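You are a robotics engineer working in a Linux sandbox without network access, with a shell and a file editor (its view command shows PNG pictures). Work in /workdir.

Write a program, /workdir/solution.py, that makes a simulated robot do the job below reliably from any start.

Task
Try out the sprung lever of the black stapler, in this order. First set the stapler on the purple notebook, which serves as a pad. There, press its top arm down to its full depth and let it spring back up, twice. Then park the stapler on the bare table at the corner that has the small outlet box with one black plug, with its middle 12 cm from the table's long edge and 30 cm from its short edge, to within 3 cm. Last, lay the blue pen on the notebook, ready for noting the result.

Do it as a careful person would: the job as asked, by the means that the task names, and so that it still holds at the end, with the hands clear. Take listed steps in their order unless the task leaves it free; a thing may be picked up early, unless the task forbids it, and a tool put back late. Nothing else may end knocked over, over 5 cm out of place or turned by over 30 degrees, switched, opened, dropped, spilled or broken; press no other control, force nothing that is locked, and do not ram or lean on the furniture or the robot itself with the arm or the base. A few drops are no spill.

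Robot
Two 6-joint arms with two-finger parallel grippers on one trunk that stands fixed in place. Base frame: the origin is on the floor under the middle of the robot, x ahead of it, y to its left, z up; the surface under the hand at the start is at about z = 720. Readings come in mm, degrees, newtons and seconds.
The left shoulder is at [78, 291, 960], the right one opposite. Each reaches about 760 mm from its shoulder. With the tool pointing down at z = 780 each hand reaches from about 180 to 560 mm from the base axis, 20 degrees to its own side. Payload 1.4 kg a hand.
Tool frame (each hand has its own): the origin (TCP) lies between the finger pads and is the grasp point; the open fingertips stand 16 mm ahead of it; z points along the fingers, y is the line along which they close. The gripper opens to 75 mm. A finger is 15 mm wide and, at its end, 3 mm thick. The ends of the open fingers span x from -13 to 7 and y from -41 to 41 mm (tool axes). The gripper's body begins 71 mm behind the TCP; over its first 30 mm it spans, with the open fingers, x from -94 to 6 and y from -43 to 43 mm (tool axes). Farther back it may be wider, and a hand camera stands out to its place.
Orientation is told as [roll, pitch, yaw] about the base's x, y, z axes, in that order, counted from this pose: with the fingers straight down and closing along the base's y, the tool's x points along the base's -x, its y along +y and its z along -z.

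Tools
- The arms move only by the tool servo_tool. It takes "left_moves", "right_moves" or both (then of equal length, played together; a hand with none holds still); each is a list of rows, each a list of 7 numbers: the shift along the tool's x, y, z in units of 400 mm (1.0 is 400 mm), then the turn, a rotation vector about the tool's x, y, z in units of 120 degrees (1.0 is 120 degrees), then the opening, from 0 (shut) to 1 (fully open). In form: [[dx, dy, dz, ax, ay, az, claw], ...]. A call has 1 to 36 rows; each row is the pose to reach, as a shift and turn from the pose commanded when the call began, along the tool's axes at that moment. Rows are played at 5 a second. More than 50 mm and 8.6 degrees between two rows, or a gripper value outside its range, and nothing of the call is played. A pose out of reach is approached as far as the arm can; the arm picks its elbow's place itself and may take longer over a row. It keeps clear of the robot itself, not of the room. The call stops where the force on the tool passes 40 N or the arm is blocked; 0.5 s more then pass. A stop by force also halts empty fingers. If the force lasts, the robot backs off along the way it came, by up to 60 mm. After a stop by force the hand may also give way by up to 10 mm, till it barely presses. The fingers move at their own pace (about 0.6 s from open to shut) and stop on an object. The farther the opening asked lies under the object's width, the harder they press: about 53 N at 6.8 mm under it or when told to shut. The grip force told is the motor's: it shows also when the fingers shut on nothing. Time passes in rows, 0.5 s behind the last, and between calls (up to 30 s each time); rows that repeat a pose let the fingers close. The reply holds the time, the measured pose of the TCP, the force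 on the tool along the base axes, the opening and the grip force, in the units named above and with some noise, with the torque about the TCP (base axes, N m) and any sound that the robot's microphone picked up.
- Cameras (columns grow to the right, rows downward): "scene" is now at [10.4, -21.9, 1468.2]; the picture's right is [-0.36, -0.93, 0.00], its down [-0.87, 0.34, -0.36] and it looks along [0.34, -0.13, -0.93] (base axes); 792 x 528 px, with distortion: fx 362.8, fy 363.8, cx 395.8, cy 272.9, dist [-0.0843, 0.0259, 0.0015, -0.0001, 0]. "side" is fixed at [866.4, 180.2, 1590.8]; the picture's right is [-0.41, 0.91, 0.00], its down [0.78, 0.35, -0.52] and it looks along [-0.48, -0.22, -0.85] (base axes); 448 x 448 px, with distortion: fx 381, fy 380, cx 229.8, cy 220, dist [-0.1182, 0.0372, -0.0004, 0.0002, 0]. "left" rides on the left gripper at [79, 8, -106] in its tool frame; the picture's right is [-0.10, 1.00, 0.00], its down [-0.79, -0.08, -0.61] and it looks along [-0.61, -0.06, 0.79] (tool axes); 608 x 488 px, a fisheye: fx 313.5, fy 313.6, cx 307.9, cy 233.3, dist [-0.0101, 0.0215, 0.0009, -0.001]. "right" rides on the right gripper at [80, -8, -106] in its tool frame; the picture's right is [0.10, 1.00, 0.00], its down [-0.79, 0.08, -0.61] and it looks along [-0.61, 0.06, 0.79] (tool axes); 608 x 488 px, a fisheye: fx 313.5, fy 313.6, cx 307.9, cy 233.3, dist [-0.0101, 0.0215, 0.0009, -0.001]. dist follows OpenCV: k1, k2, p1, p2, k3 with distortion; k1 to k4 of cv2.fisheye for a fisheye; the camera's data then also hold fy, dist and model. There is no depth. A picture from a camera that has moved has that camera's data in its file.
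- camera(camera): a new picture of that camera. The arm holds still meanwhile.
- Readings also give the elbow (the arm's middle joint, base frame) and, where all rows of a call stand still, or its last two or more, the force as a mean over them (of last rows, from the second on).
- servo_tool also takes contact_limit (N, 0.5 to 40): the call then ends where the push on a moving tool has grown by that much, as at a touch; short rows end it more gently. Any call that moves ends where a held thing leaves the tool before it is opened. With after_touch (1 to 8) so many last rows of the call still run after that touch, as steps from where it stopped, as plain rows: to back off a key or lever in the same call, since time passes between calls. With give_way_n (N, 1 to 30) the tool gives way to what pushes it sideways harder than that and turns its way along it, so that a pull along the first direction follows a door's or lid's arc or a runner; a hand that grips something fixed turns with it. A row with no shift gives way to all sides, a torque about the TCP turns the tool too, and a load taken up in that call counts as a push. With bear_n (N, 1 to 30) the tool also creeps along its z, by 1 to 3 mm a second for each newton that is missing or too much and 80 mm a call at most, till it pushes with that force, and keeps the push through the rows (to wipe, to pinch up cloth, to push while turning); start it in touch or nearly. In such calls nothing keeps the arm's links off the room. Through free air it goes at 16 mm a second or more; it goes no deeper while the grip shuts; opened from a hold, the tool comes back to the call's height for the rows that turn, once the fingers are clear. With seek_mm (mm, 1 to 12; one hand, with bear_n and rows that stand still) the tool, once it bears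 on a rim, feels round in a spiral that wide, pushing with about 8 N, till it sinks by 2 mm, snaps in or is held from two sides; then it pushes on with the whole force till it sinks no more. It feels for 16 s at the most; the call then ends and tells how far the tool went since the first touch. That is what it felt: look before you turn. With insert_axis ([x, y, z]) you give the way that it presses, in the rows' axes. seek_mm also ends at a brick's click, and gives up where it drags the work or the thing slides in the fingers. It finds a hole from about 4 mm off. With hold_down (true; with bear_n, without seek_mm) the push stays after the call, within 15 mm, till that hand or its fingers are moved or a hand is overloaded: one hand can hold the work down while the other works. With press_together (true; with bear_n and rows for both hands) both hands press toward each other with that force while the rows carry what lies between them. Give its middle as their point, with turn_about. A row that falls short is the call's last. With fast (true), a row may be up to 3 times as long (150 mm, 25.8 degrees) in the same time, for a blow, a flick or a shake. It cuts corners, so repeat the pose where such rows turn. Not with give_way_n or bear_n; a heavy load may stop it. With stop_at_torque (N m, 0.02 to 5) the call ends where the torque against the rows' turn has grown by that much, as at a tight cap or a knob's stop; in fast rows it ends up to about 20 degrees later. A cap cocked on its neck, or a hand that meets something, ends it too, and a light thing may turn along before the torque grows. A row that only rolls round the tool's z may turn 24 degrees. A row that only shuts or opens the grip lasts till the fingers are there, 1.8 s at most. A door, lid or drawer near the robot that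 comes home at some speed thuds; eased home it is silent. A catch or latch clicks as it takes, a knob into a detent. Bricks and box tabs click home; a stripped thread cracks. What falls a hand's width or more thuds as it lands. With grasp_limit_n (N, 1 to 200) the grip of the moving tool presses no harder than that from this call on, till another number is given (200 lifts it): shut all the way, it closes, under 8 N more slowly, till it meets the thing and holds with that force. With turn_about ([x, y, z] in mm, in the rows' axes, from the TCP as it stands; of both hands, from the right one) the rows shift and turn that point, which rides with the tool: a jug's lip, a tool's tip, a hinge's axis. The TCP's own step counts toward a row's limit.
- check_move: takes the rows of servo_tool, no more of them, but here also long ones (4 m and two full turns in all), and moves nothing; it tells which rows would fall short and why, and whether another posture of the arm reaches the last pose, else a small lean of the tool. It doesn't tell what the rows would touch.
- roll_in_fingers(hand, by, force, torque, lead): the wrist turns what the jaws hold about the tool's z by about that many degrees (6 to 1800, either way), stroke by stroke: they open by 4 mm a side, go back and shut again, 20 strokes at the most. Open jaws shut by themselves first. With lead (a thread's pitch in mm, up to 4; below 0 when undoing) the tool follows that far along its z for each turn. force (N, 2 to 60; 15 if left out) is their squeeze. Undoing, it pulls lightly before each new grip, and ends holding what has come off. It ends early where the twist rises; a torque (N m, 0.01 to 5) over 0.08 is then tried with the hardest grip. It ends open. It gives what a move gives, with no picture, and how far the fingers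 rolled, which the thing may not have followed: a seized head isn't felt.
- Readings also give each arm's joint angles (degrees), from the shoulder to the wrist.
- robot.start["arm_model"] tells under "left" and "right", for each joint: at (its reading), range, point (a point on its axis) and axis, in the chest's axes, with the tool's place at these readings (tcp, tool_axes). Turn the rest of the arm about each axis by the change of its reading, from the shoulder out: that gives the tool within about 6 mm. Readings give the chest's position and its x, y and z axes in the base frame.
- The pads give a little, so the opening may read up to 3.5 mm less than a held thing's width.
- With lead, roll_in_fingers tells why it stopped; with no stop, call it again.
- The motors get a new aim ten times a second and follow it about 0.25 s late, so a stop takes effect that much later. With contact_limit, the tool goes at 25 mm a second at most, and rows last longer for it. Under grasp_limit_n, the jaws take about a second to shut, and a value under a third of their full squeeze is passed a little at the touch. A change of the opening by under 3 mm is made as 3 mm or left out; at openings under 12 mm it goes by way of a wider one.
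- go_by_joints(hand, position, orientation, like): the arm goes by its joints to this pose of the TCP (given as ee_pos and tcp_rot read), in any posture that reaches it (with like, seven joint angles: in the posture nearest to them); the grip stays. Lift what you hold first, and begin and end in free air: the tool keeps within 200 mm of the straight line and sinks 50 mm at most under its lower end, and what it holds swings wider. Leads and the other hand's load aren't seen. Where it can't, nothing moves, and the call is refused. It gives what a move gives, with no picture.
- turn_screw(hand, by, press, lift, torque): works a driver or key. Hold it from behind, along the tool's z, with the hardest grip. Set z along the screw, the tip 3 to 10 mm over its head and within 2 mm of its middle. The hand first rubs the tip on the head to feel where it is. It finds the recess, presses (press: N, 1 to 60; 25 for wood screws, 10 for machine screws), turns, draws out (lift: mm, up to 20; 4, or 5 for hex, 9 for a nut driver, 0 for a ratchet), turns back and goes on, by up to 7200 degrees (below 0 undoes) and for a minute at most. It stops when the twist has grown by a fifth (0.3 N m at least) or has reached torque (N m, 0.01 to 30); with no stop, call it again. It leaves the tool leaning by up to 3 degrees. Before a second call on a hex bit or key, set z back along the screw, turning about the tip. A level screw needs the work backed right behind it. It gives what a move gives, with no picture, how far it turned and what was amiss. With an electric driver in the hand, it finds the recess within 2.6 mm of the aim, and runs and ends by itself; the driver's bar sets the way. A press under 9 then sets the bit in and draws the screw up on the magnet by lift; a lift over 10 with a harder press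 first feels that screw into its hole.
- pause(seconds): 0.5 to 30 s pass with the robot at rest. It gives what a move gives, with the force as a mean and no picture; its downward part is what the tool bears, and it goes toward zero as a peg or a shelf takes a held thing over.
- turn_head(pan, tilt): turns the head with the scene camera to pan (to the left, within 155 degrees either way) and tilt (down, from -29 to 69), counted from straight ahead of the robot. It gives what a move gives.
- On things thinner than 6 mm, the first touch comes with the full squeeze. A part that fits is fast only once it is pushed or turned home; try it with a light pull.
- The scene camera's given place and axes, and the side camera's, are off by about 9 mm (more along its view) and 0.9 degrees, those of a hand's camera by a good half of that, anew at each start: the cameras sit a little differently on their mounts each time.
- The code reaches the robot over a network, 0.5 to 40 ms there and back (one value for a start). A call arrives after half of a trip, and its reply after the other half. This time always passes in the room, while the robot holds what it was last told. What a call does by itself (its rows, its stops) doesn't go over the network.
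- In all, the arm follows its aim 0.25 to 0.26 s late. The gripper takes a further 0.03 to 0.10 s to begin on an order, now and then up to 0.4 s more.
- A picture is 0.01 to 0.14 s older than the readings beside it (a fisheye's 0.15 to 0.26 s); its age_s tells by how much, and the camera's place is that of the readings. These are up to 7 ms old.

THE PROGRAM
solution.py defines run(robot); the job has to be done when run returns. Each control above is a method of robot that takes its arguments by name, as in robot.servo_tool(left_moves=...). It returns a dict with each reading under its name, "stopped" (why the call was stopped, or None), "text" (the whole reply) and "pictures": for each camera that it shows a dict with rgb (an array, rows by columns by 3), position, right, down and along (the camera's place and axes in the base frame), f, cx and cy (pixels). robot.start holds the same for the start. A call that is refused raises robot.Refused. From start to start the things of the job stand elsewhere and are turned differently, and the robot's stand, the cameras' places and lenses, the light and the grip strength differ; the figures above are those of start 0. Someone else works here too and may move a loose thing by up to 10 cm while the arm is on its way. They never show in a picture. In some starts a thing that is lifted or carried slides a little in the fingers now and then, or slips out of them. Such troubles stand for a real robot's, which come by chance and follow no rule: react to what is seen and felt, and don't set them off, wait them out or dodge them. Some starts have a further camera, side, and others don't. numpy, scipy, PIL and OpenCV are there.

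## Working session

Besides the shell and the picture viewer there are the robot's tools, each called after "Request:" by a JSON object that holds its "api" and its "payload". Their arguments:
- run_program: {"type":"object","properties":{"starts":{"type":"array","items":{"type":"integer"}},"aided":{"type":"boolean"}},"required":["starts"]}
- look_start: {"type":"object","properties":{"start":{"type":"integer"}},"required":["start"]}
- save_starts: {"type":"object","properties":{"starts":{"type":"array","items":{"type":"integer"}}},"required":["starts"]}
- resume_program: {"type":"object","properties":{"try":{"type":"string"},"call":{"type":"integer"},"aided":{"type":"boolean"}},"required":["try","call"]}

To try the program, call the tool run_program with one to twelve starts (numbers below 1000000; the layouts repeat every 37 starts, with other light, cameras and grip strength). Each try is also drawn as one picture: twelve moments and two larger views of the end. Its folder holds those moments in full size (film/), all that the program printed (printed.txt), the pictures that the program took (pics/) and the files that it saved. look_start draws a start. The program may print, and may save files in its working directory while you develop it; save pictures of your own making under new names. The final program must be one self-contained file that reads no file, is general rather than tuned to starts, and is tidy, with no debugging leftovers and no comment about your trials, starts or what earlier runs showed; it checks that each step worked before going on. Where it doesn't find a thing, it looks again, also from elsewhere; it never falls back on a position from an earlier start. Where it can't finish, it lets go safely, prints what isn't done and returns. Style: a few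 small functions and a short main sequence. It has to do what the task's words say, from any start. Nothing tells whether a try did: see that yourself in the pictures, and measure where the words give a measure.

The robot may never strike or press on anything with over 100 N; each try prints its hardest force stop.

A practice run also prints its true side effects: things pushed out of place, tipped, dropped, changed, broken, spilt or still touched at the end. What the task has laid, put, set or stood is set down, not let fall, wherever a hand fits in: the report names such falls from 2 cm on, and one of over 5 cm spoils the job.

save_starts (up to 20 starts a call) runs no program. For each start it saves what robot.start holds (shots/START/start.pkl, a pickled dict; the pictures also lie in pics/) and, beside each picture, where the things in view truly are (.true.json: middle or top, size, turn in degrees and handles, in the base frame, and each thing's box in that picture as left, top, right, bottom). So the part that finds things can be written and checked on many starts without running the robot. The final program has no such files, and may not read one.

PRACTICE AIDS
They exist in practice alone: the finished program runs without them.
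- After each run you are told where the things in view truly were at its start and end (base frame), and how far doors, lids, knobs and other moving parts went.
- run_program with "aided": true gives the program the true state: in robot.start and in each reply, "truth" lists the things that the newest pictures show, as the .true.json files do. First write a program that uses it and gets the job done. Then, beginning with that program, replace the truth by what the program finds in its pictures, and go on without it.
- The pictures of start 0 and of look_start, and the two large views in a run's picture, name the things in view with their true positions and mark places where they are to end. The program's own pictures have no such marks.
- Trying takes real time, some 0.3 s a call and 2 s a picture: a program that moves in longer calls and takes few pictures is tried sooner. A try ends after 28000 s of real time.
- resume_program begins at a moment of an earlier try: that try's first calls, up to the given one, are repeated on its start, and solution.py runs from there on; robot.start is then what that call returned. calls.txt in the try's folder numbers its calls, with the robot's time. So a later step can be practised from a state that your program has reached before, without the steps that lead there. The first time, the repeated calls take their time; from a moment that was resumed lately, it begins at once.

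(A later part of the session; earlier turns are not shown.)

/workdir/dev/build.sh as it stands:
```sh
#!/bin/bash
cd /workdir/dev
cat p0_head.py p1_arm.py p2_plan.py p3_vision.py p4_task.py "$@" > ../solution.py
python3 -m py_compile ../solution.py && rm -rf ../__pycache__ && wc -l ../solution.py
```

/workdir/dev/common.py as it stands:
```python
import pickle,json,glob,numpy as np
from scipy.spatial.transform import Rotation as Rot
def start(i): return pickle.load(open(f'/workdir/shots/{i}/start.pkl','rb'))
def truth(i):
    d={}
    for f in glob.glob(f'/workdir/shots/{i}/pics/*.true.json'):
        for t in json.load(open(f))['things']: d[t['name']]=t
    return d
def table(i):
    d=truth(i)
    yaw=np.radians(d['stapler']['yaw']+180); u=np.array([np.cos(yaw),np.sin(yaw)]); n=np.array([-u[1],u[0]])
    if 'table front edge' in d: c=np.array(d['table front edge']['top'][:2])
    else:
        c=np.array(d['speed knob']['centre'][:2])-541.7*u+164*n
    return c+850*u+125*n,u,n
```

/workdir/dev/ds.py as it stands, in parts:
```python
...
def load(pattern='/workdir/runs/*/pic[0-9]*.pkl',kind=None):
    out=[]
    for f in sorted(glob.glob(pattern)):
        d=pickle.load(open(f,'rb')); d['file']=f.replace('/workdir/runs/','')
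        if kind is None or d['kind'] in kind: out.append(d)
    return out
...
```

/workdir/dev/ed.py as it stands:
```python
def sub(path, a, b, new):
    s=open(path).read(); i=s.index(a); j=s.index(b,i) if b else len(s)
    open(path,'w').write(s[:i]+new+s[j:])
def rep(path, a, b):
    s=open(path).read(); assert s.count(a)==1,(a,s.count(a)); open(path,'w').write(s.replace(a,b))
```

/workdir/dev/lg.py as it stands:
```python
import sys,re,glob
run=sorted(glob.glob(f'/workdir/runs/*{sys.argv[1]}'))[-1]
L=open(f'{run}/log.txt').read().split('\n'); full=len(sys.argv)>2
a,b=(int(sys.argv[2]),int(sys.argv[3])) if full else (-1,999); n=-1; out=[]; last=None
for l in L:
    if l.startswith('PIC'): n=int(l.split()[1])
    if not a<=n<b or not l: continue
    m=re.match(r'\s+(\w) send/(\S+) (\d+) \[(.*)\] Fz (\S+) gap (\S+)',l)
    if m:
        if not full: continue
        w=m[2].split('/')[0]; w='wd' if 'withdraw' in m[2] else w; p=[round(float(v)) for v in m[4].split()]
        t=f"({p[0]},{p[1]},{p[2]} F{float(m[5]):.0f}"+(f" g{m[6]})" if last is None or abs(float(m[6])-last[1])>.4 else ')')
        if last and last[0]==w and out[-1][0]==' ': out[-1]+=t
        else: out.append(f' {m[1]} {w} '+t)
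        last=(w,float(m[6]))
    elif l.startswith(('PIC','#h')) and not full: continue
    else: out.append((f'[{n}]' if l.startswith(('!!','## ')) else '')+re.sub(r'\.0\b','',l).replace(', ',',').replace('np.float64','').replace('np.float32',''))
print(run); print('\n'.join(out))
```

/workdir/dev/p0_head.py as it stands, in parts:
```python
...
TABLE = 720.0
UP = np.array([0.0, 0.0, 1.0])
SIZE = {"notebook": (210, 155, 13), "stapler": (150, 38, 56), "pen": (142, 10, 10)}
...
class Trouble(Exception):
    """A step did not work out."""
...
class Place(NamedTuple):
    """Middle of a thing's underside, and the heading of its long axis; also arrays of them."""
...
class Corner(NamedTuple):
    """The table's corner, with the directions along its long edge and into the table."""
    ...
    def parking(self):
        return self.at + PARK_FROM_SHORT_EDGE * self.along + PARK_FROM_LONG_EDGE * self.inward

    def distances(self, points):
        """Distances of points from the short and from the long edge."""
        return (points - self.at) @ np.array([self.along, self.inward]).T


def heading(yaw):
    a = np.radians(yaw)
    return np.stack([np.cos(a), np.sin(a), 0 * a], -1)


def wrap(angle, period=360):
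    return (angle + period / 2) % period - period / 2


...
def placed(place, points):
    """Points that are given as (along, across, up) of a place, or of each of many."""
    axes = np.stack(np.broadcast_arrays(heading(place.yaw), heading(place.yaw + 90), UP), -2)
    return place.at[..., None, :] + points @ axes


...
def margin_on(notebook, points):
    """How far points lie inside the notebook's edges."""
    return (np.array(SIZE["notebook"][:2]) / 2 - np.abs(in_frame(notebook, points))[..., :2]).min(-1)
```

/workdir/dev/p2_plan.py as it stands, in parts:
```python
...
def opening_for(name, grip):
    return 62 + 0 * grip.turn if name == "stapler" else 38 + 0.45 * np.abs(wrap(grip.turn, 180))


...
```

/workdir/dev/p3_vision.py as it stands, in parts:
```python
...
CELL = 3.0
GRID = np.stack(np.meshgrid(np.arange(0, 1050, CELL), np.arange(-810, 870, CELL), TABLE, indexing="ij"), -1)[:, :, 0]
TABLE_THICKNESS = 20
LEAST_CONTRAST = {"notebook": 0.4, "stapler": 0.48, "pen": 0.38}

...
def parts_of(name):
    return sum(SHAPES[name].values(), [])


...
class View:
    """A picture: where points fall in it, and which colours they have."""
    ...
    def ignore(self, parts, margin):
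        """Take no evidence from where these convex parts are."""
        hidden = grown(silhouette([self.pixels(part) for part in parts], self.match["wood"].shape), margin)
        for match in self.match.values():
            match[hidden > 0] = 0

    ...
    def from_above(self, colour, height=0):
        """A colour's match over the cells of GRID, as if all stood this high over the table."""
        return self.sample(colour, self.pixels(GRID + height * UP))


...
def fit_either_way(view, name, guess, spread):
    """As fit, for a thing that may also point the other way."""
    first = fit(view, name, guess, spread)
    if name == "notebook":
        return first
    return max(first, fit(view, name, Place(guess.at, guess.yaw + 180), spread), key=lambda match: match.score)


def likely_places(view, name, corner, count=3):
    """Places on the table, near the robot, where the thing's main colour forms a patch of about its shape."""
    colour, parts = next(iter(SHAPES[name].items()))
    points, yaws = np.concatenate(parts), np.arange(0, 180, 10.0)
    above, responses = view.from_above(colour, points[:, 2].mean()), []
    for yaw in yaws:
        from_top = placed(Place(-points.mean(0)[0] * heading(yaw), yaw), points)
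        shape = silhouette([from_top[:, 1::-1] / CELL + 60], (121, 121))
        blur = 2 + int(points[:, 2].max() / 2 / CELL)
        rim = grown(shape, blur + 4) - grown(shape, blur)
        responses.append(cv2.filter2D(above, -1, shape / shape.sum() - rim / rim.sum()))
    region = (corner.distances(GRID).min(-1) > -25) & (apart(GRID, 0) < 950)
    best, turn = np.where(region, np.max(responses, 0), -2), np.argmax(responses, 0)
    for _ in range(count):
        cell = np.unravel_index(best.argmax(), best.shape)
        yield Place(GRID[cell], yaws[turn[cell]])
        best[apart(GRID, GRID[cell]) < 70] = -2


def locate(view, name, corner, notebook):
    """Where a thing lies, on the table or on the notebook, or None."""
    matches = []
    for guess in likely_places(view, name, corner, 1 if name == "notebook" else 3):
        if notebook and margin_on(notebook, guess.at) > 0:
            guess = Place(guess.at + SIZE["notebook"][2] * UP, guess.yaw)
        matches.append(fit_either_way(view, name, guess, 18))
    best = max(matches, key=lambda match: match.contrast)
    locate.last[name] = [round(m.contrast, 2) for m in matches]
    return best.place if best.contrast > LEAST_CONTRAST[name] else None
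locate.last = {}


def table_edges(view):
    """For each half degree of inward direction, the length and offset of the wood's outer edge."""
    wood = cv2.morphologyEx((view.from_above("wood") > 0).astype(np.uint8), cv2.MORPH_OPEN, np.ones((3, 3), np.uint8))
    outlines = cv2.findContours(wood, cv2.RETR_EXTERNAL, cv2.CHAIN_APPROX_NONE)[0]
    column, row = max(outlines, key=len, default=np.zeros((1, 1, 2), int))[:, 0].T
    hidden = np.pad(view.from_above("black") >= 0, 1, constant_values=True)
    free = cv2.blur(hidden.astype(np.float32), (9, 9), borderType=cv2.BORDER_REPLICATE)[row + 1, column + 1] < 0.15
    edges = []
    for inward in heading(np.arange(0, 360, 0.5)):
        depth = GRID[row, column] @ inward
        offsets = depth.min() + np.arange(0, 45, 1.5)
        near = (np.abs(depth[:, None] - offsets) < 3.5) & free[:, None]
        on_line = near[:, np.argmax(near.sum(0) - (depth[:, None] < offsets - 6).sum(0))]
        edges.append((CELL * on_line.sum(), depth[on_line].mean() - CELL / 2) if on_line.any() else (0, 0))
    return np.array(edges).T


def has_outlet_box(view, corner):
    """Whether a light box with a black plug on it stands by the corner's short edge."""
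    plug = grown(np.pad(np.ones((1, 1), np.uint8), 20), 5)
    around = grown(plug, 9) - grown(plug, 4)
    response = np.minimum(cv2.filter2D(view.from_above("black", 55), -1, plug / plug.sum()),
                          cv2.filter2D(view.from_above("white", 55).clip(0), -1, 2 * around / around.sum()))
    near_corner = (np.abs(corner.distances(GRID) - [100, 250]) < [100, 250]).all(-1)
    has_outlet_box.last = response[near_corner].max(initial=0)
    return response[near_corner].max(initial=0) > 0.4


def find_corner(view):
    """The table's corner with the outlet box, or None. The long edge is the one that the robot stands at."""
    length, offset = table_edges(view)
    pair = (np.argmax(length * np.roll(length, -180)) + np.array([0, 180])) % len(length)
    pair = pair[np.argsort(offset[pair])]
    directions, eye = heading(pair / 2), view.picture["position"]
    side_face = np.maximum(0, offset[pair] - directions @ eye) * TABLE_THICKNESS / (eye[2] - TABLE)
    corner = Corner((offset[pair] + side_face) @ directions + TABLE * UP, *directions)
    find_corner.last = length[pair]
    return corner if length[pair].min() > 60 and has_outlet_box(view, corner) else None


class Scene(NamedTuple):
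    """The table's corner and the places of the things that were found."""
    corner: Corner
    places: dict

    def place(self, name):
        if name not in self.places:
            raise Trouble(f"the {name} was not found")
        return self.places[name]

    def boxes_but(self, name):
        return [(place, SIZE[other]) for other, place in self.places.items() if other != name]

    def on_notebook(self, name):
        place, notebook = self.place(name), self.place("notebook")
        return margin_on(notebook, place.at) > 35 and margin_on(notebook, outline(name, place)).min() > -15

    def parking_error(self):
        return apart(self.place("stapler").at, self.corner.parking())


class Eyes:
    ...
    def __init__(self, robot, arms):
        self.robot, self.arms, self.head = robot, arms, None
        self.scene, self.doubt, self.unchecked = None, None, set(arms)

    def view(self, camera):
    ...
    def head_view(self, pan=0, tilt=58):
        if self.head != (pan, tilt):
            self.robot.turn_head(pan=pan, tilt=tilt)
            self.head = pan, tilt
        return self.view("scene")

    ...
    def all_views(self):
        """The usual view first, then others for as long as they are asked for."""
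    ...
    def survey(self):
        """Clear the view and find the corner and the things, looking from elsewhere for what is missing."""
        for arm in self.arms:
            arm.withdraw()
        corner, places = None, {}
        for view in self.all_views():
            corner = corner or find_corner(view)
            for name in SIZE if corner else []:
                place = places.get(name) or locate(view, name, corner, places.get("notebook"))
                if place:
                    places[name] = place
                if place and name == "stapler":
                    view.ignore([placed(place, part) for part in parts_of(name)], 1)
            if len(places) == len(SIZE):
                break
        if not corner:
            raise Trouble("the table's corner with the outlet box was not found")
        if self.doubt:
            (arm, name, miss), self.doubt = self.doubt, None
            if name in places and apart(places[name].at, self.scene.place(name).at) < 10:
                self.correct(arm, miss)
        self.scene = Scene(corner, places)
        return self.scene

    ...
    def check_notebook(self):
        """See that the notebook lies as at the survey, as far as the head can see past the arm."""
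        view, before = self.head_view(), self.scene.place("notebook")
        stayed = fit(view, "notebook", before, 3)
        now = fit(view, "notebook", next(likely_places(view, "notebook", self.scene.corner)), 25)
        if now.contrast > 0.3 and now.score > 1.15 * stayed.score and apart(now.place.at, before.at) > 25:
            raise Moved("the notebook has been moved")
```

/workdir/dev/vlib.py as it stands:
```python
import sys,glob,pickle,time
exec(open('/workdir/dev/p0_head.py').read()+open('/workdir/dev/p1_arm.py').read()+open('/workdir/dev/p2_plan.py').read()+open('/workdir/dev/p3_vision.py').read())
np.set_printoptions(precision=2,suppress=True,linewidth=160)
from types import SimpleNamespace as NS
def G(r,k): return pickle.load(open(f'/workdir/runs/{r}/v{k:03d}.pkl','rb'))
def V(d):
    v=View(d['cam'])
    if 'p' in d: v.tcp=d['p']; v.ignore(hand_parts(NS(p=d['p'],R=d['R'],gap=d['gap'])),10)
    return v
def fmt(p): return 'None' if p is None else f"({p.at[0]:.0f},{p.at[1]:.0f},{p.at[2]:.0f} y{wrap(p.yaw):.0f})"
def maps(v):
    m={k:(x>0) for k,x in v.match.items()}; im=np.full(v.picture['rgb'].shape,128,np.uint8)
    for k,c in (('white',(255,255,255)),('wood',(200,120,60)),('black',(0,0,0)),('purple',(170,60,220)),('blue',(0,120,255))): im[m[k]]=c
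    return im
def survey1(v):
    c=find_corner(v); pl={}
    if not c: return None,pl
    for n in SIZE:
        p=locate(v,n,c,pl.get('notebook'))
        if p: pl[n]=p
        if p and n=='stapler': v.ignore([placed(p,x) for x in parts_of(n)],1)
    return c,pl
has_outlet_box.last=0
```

View /tmp/b.png

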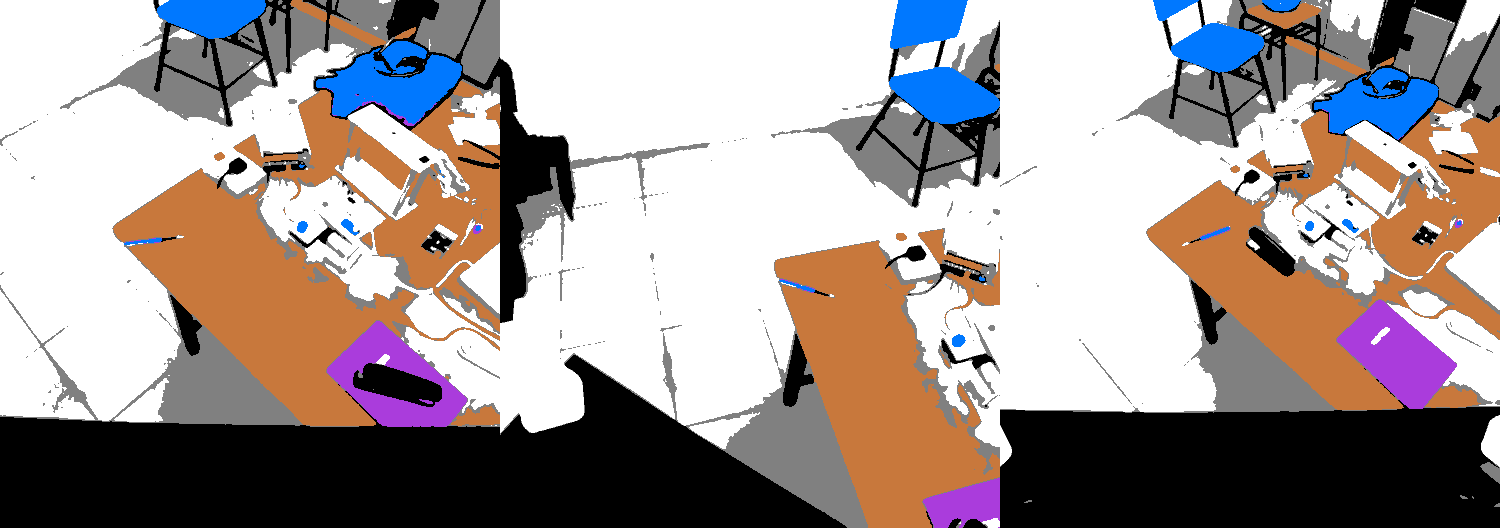

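```bash
cd /workdir/dev; python3 - <<'EOF'
from ed import *
sub('p3_vision.py','def locate(','def has_outlet_box','''def locate(view, name, corner, notebook):
    """Where a thing lies, on the table or on the notebook, or None."""
    matches = []
    for guess in likely_places(view, name, corner, 1 if name == "notebook" else 3):
        if notebook and margin_on(notebook, guess.at) > 0:
            guess = Place(guess.at + SIZE["notebook"][2] * UP, guess.yaw)
        matches.append(fit_either_way(view, name, guess, 18))
    best = max(matches, key=lambda match: match.contrast * corner.holds(match.place.at))
    locate.last[name] = [round(m.contrast * corner.holds(m.place.at), 2) for m in matches]
    return best.place if best.contrast > LEAST_CONTRAST[name] and corner.holds(best.place.at) else None
locate.last = {}


def wood_rims(view):
    """Rims of the large patches of wood, each with which of its points border on nothing that could hide more."""
    wood = cv2.morphologyEx((view.from_above("wood") > 0).astype(np.uint8), cv2.MORPH_OPEN, np.ones((3, 3), np.uint8))
    rims = sorted(cv2.findContours(wood, cv2.RETR_EXTERNAL, cv2.CHAIN_APPROX_NONE)[0], key=cv2.contourArea)[-4:]
    hidden = np.pad(view.from_above("black") >= 0, 1, constant_values=True)
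    free = cv2.blur(hidden.astype(np.float32), (9, 9), borderType=cv2.BORDER_REPLICATE)[1:-1, 1:-1] < 0.15
    for column, row in (rim[:, 0].T for rim in rims if cv2.contourArea(rim) > (100 / CELL) ** 2):
        yield GRID[row, column], free[row, column]


def straight_edges(rim, free):
    """For each half degree of inward direction, the length and offset of a patch's outer edge."""
    edges = []
    for inward in heading(np.arange(0, 360, 0.5)):
        depth = rim @ inward
        offsets = depth.min() + np.arange(0, 45, 1.5)
        near = (np.abs(depth[:, None] - offsets) < 3.5) & free[:, None]
        on_line = near[:, np.argmax(near.sum(0) - (depth[:, None] < offsets - 6).sum(0))]
        edges.append((CELL * on_line.sum(), depth[on_line].mean() - CELL / 2) if on_line.any() else (0, 0))
    return np.array(edges).T


''')
sub('p3_vision.py','def find_corner','class Scene','''def find_corner(view):
    """The table's corner with the outlet box, or None. The long edge is the one that the robot stands at."""
    found, eye = [], view.picture["position"]
    for rim in wood_rims(view):
        length, offset = straight_edges(*rim)
        pair = (np.argmax(length * np.roll(length, -180)) + np.array([0, 180])) % len(length)
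        pair = pair[np.argsort(offset[pair])]
        directions = heading(pair / 2)
        side_face = np.maximum(0, offset[pair] - directions @ eye) * TABLE_THICKNESS / (eye[2] - TABLE)
        corner = Corner((offset[pair] + side_face) @ directions + TABLE * UP, *directions)
        if length[pair].min() > 90 and has_outlet_box(view, corner):
            found.append((length[pair].prod(), corner))
            find_corner.last = length[pair]
    return max(found, key=lambda option: option[0], default=(0, None))[1]


''')
rep('p3_vision.py','(corner.distances(GRID).min(-1) > -25) &','corner.holds(GRID) &')
rep('p0_head.py','''.T


def heading''','''.T

    def holds(self, points):
        return self.distances(points).min(-1) > -14


def heading''')
sub('p3_vision.py','        corner, places = None, {}','        if self.doubt:','''        self.corner = self.corner or next(filter(None, map(find_corner, self.all_views())), None)
        if not self.corner:
            raise Trouble("the table's corner with the outlet box was not found")
        places = {}
        for k, view in enumerate(self.all_views()):
            for name in SIZE:
                place = places.get(name) or locate(view, name, self.corner, places.get("notebook"))
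                if place:
                    places[name] = place
                if place and name == "stapler":
                    view.ignore([placed(place, part) for part in parts_of(name)], 1)
            if k == 0:
                self.notebook_in_view = places.get("notebook")
            if len(places) == len(SIZE):
                break
''')
rep('p3_vision.py','Scene(corner, places)','Scene(self.corner, places)')
rep('p3_vision.py','''        self.scene, self.doubt, self.unchecked = None, None, set(arms)
''','''        self.corner, self.scene, self.notebook_in_view = None, None, None
        self.doubt, self.unchecked = None, set(arms)
''')
rep('p3_vision.py','''        view, before = self.head_view(), self.scene.place("notebook")
''','''        view, before = self.head_view(), self.notebook_in_view
        if not before:
            return
''')
rep('p3_vision.py','self.scene.corner)), 25)','self.corner)), 25)')
EOF
cat > t_head.py <<'EOF'
from vlib import *
from common import table,start,truth
from multiprocessing import Pool
def job(a):
    tag,i,cam=a; v=View(cam); find_corner.last=np.zeros(2); locate.last.clear(); c,pl=survey1(v); C,u,n=table(i%37)
    if not c: return f'{tag} NO CORNER'
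    goal=C-300*u-120*n; ang=np.degrees(np.arccos(min(1,-c.along[:2]@u)))
    top=lambda n:'/'.join(f'{x:.2f}'[1:] for x in sorted(locate.last[n])[::-1][:2])
    return f"{tag} d{(c.parking()[:2]-goal).round()} a{ang:.0f} L{find_corner.last} "+' '.join(n[0]+top(n) for n in SIZE)+('' if len(pl)==3 else ' MISSING')
if __name__=='__main__':
    J=[]
    for r in sorted(glob.glob(f'/workdir/runs/{sys.argv[1]}')):
        fs=[f for f in sorted(glob.glob(r+'/v*.pkl'))]; ds=[(f,pickle.load(open(f,'rb'))) for f in fs]
        ds=[(f,d) for f,d in ds if d['camera']=='scene' and d['who'][0]=='all_views' and abs(d['cam']['along'][1])<.1 and d['cam']['along'][2]>-.9]
        for f,d in (ds[:1]+ds[1:2]+ds[-1:] if len(sys.argv)<3 else ds[:1]): J.append((r.split('/')[-1]+f[-8:-4],int(r.split('start')[1]),d['cam']))
    for l in Pool(8).map(job,J): print(l)
EOF
nproc; python3 t_head.py '01[67]_*'
```

```text
2
016_start10v000 d[39.  6.] a0 L[201. 351.] n.86 s.73/.30 p.73/.25
016_start10v019 d[40.  6.] a0 L[192. 387.] n.75 s.91/.31 p.74/.27
016_start10v047 d[40.  6.] a0 L[198. 405.] n.84 s.82/.31 p.85/.27
016_start11v000 d[21. 34.] a0 L[198. 417.] n.93 s.76/.29 p.49/.25
016_start11v017 d[21. 34.] a0 L[198. 414.] n.81 s.80/.29 p.48/.26
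016_start11v048 d[21. 34.] a0 L[201. 408.] n.93 s.78/.29 p.48/.27
016_start23v000 d[-10.   8.] a0 L[189. 393.] n.89 s.74/.35 p.40/.25
016_start23v018 d[-10.   8.] a0 L[189. 387.] n.78 s.85/.35 p.41/.25
016_start23v060 d[-10.   8.] a0 L[195. 387.] n.86 s.77/.35 p.79/.25
016_start9v000 d[-4.  8.] a2 L[195. 375.] n.94 s.82/.32 p.76/.21
016_start9v017 d[-4.  8.] a2 L[192. 369.] n.83 s.84/.33 p.75/.32
016_start9v047 d[-4.  8.] a2 L[192. 423.] n.91 s.82/.34 p.80/.30
017_start1v000 d[26.  3.] a0 L[198. 324.] n.86 s.80/.27 p.64/.26
017_start1v018 d[26.  2.] a0 L[201. 330.] n.74 s.90/.28 p.64/.25
017_start1v047 d[25.  2.] a0 L[207. 321.] n.83 s.79/.28 p.76/.24
017_start11v000 d[21. 34.] a0 L[195. 423.] n.92 s.76/.29 p.49/.25
017_start11v017 d[21. 34.] a0 L[192. 411.] n.81 s.80/.29 p.49/.25
017_start11v056 d[22. 34.] a0 L[204. 411.] n.90 s.78/.29 p.72/.25
017_start2v000 d[-1. -2.] a0 L[198. 372.] n.82 s.76/.28 p.68/.26
017_start2v017 d[-1. -2.] a0 L[195. 372.] n.70 s.89/.28 p.68/.26
017_start2v049 d[-1. -2.] a0 L[192. 372.] n.79 s.76/.28 p.80/.26
017_start3v000 d[-9.  2.] a0 L[204. 318.] n.97 s.82/.31 p.65/.25
017_start3v017 d[-9.  2.] a0 L[204. 318.] n.85 s.89/.31 p.64/.25
017_start3v052 d[-9.  2.] a0 L[204. 321.] n.95 s.86/.30 p.79/.25
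017_start4v000 d[4. 6.] a0 L[204. 309.] n.85 s.63/.30 p.48/.25
017_start4v003 d[4. 5.] a0 L[201. 306.] n.85 s.76/.31 p.47/.24
017_start4v050 d[3. 6.] a0 L[204. 321.] n.83 s.80/.30 p.75/.24
017_start5v000 d[13. 16.] a2 L[198. 348.] n.77 s.78/.31 p.55/.21
017_start5v020 d[13. 16.] a2 L[201. 348.] n.65 s.91/.32 p.55/.23
017_start5v044 d[13. 17.] a2 L[204. 354.] n.66 s.92/.31 p.55/.22
017_start6v000 d[-10.  20.] a1 L[ 363. 1029.] n.91 s.89/.49 p.69/.26
017_start6v019 d[-9. 20.] a1 L[ 354. 1029.] n.81 s.84/.49 p.69/.26
017_start6v048 d[-9. 20.] a1 L[ 357. 1008.] n.89 s.90/.50 p.83/.26
017_start7v000 d[-6.  2.] a0 L[207. 390.] n.85 s.76/.27 p.61/.27
017_start7v010 d[-6.  1.] a0 L[204. 384.] n.85 s.76/.26 p.61/.26
017_start7v178 d[-6.  2.] a0 L[204. 387.] n.85 s.74/.31 p.62/.25
```

```bash
cd /workdir/dev; python3 - <<'EOF'
from common import *
d={}
for i in (0,6,2,4): 
    C,u,n=table(i)
    for k,t in truth(i).items():
        if 'centre' in t and k not in d:
            c=np.array(t['centre'][:2]); a,b=(C-c)@u,(C-c)@n
            if b<420 and a<1000: d[k]=1; print(k,int(a),int(b),'z',t['centre'][2],t.get('size'),t.get('foot_top_z'),'yaw',None if 'yaw' not in t else t['yaw']-truth(i)['stapler']['yaw'])
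print([(i,*[int((table(i)[0]-truth(i)['stapler']['centre'][:2])@v) for v in table(i)[1:]]) for i in range(27)])
print([(i,*[int((table(i)[0]-truth(i)['notebook']['centre'][:2])@v) for v in table(i)[1:]]) for i in range(27)])
EOF
```

```text
stapler 293 183 z 736.0 [150.0, 38.0, 32.0] [720.0, 752.0] yaw 0.0
notebook 629 74 z 726.0 [155.0, 210.0, 13.0] [720.0, 733.0] yaw 259.0
stapler arm 294 183 z 761.0 None None yaw None
pen 125 116 z 725.0 [142.0, 12.0, 10.0] [720.0, 730.0] yaw 310.0
test probe 550 283 z 726.0 [111.0, 14.0, 14.0] [717.0, 736.0] yaw 0.0
printed wheel 442 301 z 760.0 None None yaw None
long link 760 326 z 728.0 [145.0, 44.0, 17.0] [720.0, 737.0] yaw 8.0
red meter lead 705 369 z 726.0 None None yaw None
USB cable 519 392 z 735.0 None None yaw None
motor test rig 370 301 z 751.0 [170.0, 76.0, 62.0] [720.0, 782.0] yaw 0.0
insulated screwdriver 923 273 z 726.0 [11.0, 145.0, 13.0] [717.0, 734.0] yaw 270.0
USB plug 388 377 z 752.0 [12.0, 11.0, 24.0] [740.0, 764.0] yaw -6.0
speed knob 308 289 z 752.0 None None yaw None
short link 931 318 z 728.0 [110.0, 44.0, 17.0] [720.0, 737.0] yaw -20.0
power supply cord 136 278 z 735.0 None None yaw None
power supply plug 91 304 z 757.0 [34.0, 36.0, 41.0] [736.0, 777.0] yaw 0.0
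motor return lead 205 327 z 726.0 None None yaw None
motor lead 218 356 z 726.0 None None yaw None
direction switch 315 318 z 756.0 None None yaw None
black meter lead 350 368 z 732.0 None None yaw None
[(0, 293, 183), (1, 340, 49), (2, 369, 187), (3, 297, 114), (4, 375, 230), (5, 324, 170), (6, 344, 133), (7, 287, 166), (8, 285, 132), (9, 329, 52), (10, 320, 13), (11, 369, 128), (12, 369, 58), (13, 313, 217), (14, 352, 146), (15, 394, 31), (16, 285, 48), (17, 309, 115), (18, 327, 189), (19, 333, 30), (20, 285, 200), (21, 321, 213), (22, 335, 48), (23, 317, 193), (24, 224, 186), (25, 337, 23), (26, 398, 168)]
[(0, 629, 74), (1, 621, 69), (2, 640, 134), (3, 559, 87), (4, 620, 64), (5, 652, 161), (6, 654, 90), (7, 647, 166), (8, 570, 104), (9, 572, 110), (10, 610, 109), (11, 642, 131), (12, 588, 137), (13, 612, 130), (14, 570, 98), (15, 610, 83), (16, 552, 93), (17, 551, 113), (18, 557, 111), (19, 659, 110), (20, 543, 83), (21, 612, 110), (22, 550, 102), (23, 620, 125), (24, 562, 96), (25, 634, 117), (26, 637, 149)]
```

```bash
cd /workdir/dev; python3 - <<'EOF'
from ed import *
rep('p3_vision.py','"stapler": 0.48,','"stapler": 0.55,')
rep('p2_plan.py','''    return 62 + 0 * grip.turn if name == "stapler" else 38 + 0.45 * np.abs(wrap(grip.turn, 180))''','''    return {"stapler": 59, "pen": 38}[name] + 0.45 * np.abs(wrap(grip.turn, 180))''')
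EOF
./build.sh debug.py; python3 lg.py 017_start11 47 51 | cut -c1-300 | tail -14;  python3 lg.py 017_start1 28 33 | cut -c1-250
```

```text
1065 ../solution.py
 r fingers (569,18,755 F1 g58.0)
 r wd (570,19,852 F-2)(285,-526,1007 F-2 g75.0)
PIC 49 scene all_views survey
# survey notebook(334,-220,720 y-7)[0.93] stapler(577,34,720 y-150)[0.78,0.29] pen(775,183,720 y178)[0.48,0.26] park [572.8  34.2] bias [ -7.9 -11.7] [ -7.9 -11.7] [195. 411.] o1 perr 4
[49]## STEP lay the pen on the notebook presses 2
# plan pen ('left',[180,45,-7,52],'(334,-220,733 y120)',86)
 l swing (678,172,893 F-0)
 l move (658,172,806 F1)
PIC 50 left first_look g
# fit pen (767,171,720 y178)->(767,144,720 y177) s566 c0.81 [ 0.3  0.9 -1.1]
# fit pen (767,171,720 y-2)->(761,222,720 y1) s-16 c0.03 [-1.  -0.2 -0.1]
 l move (714,150,758 F1)(721,143,778 F1)
[50]!! pick_up the left hand did not get where it was sent
 l wd (723,142,796 F1)(288,529,996 F2)
/workdir/runs/017_start1
PIC 28 left check g
#h fit stapler (275,-219,733 y47)->(279,-218,733 y47) s13250 c0.60 [ 3.6 -0.4 13.5]
 l move (280,-208,801 F-4 g34.3)
PIC 29 left check g
#h fit stapler (277,-216,760 y47)->(282,-215,760 y47) s13244 c0.55 [ 3.4  0.  13.3]
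 l carry (306,-191,805 F-3 g35.4)
PIC 30 left check g
#h fit stapler (305,-201,764 y49)->(308,-197,764 y48) s15206 c0.65 [  1.9   5.3 -17. ]
# slide [  3.4   0.6 -30.5]
 l move (306,-191,836 F-4)
 l carry (322,-174,830 F-3)
PIC 31 left check g
#h fit stapler (320,-183,789 y53)->(324,-179,789 y52) s15297 c0.65 [  1.    4.5 -17.1]
# slide [  2.7   1.2 -30.7]
 l carry (351,-152,835 F-3)
PIC 32 left check g
#h fit stapler (351,-162,794 y58)->(354,-157,794 y57) s15730 c0.64 [  0.6   5.3 -16.6]
# slide [  2.8   2.  -30.2]
 l carry (372,-137,834 F-2)
```

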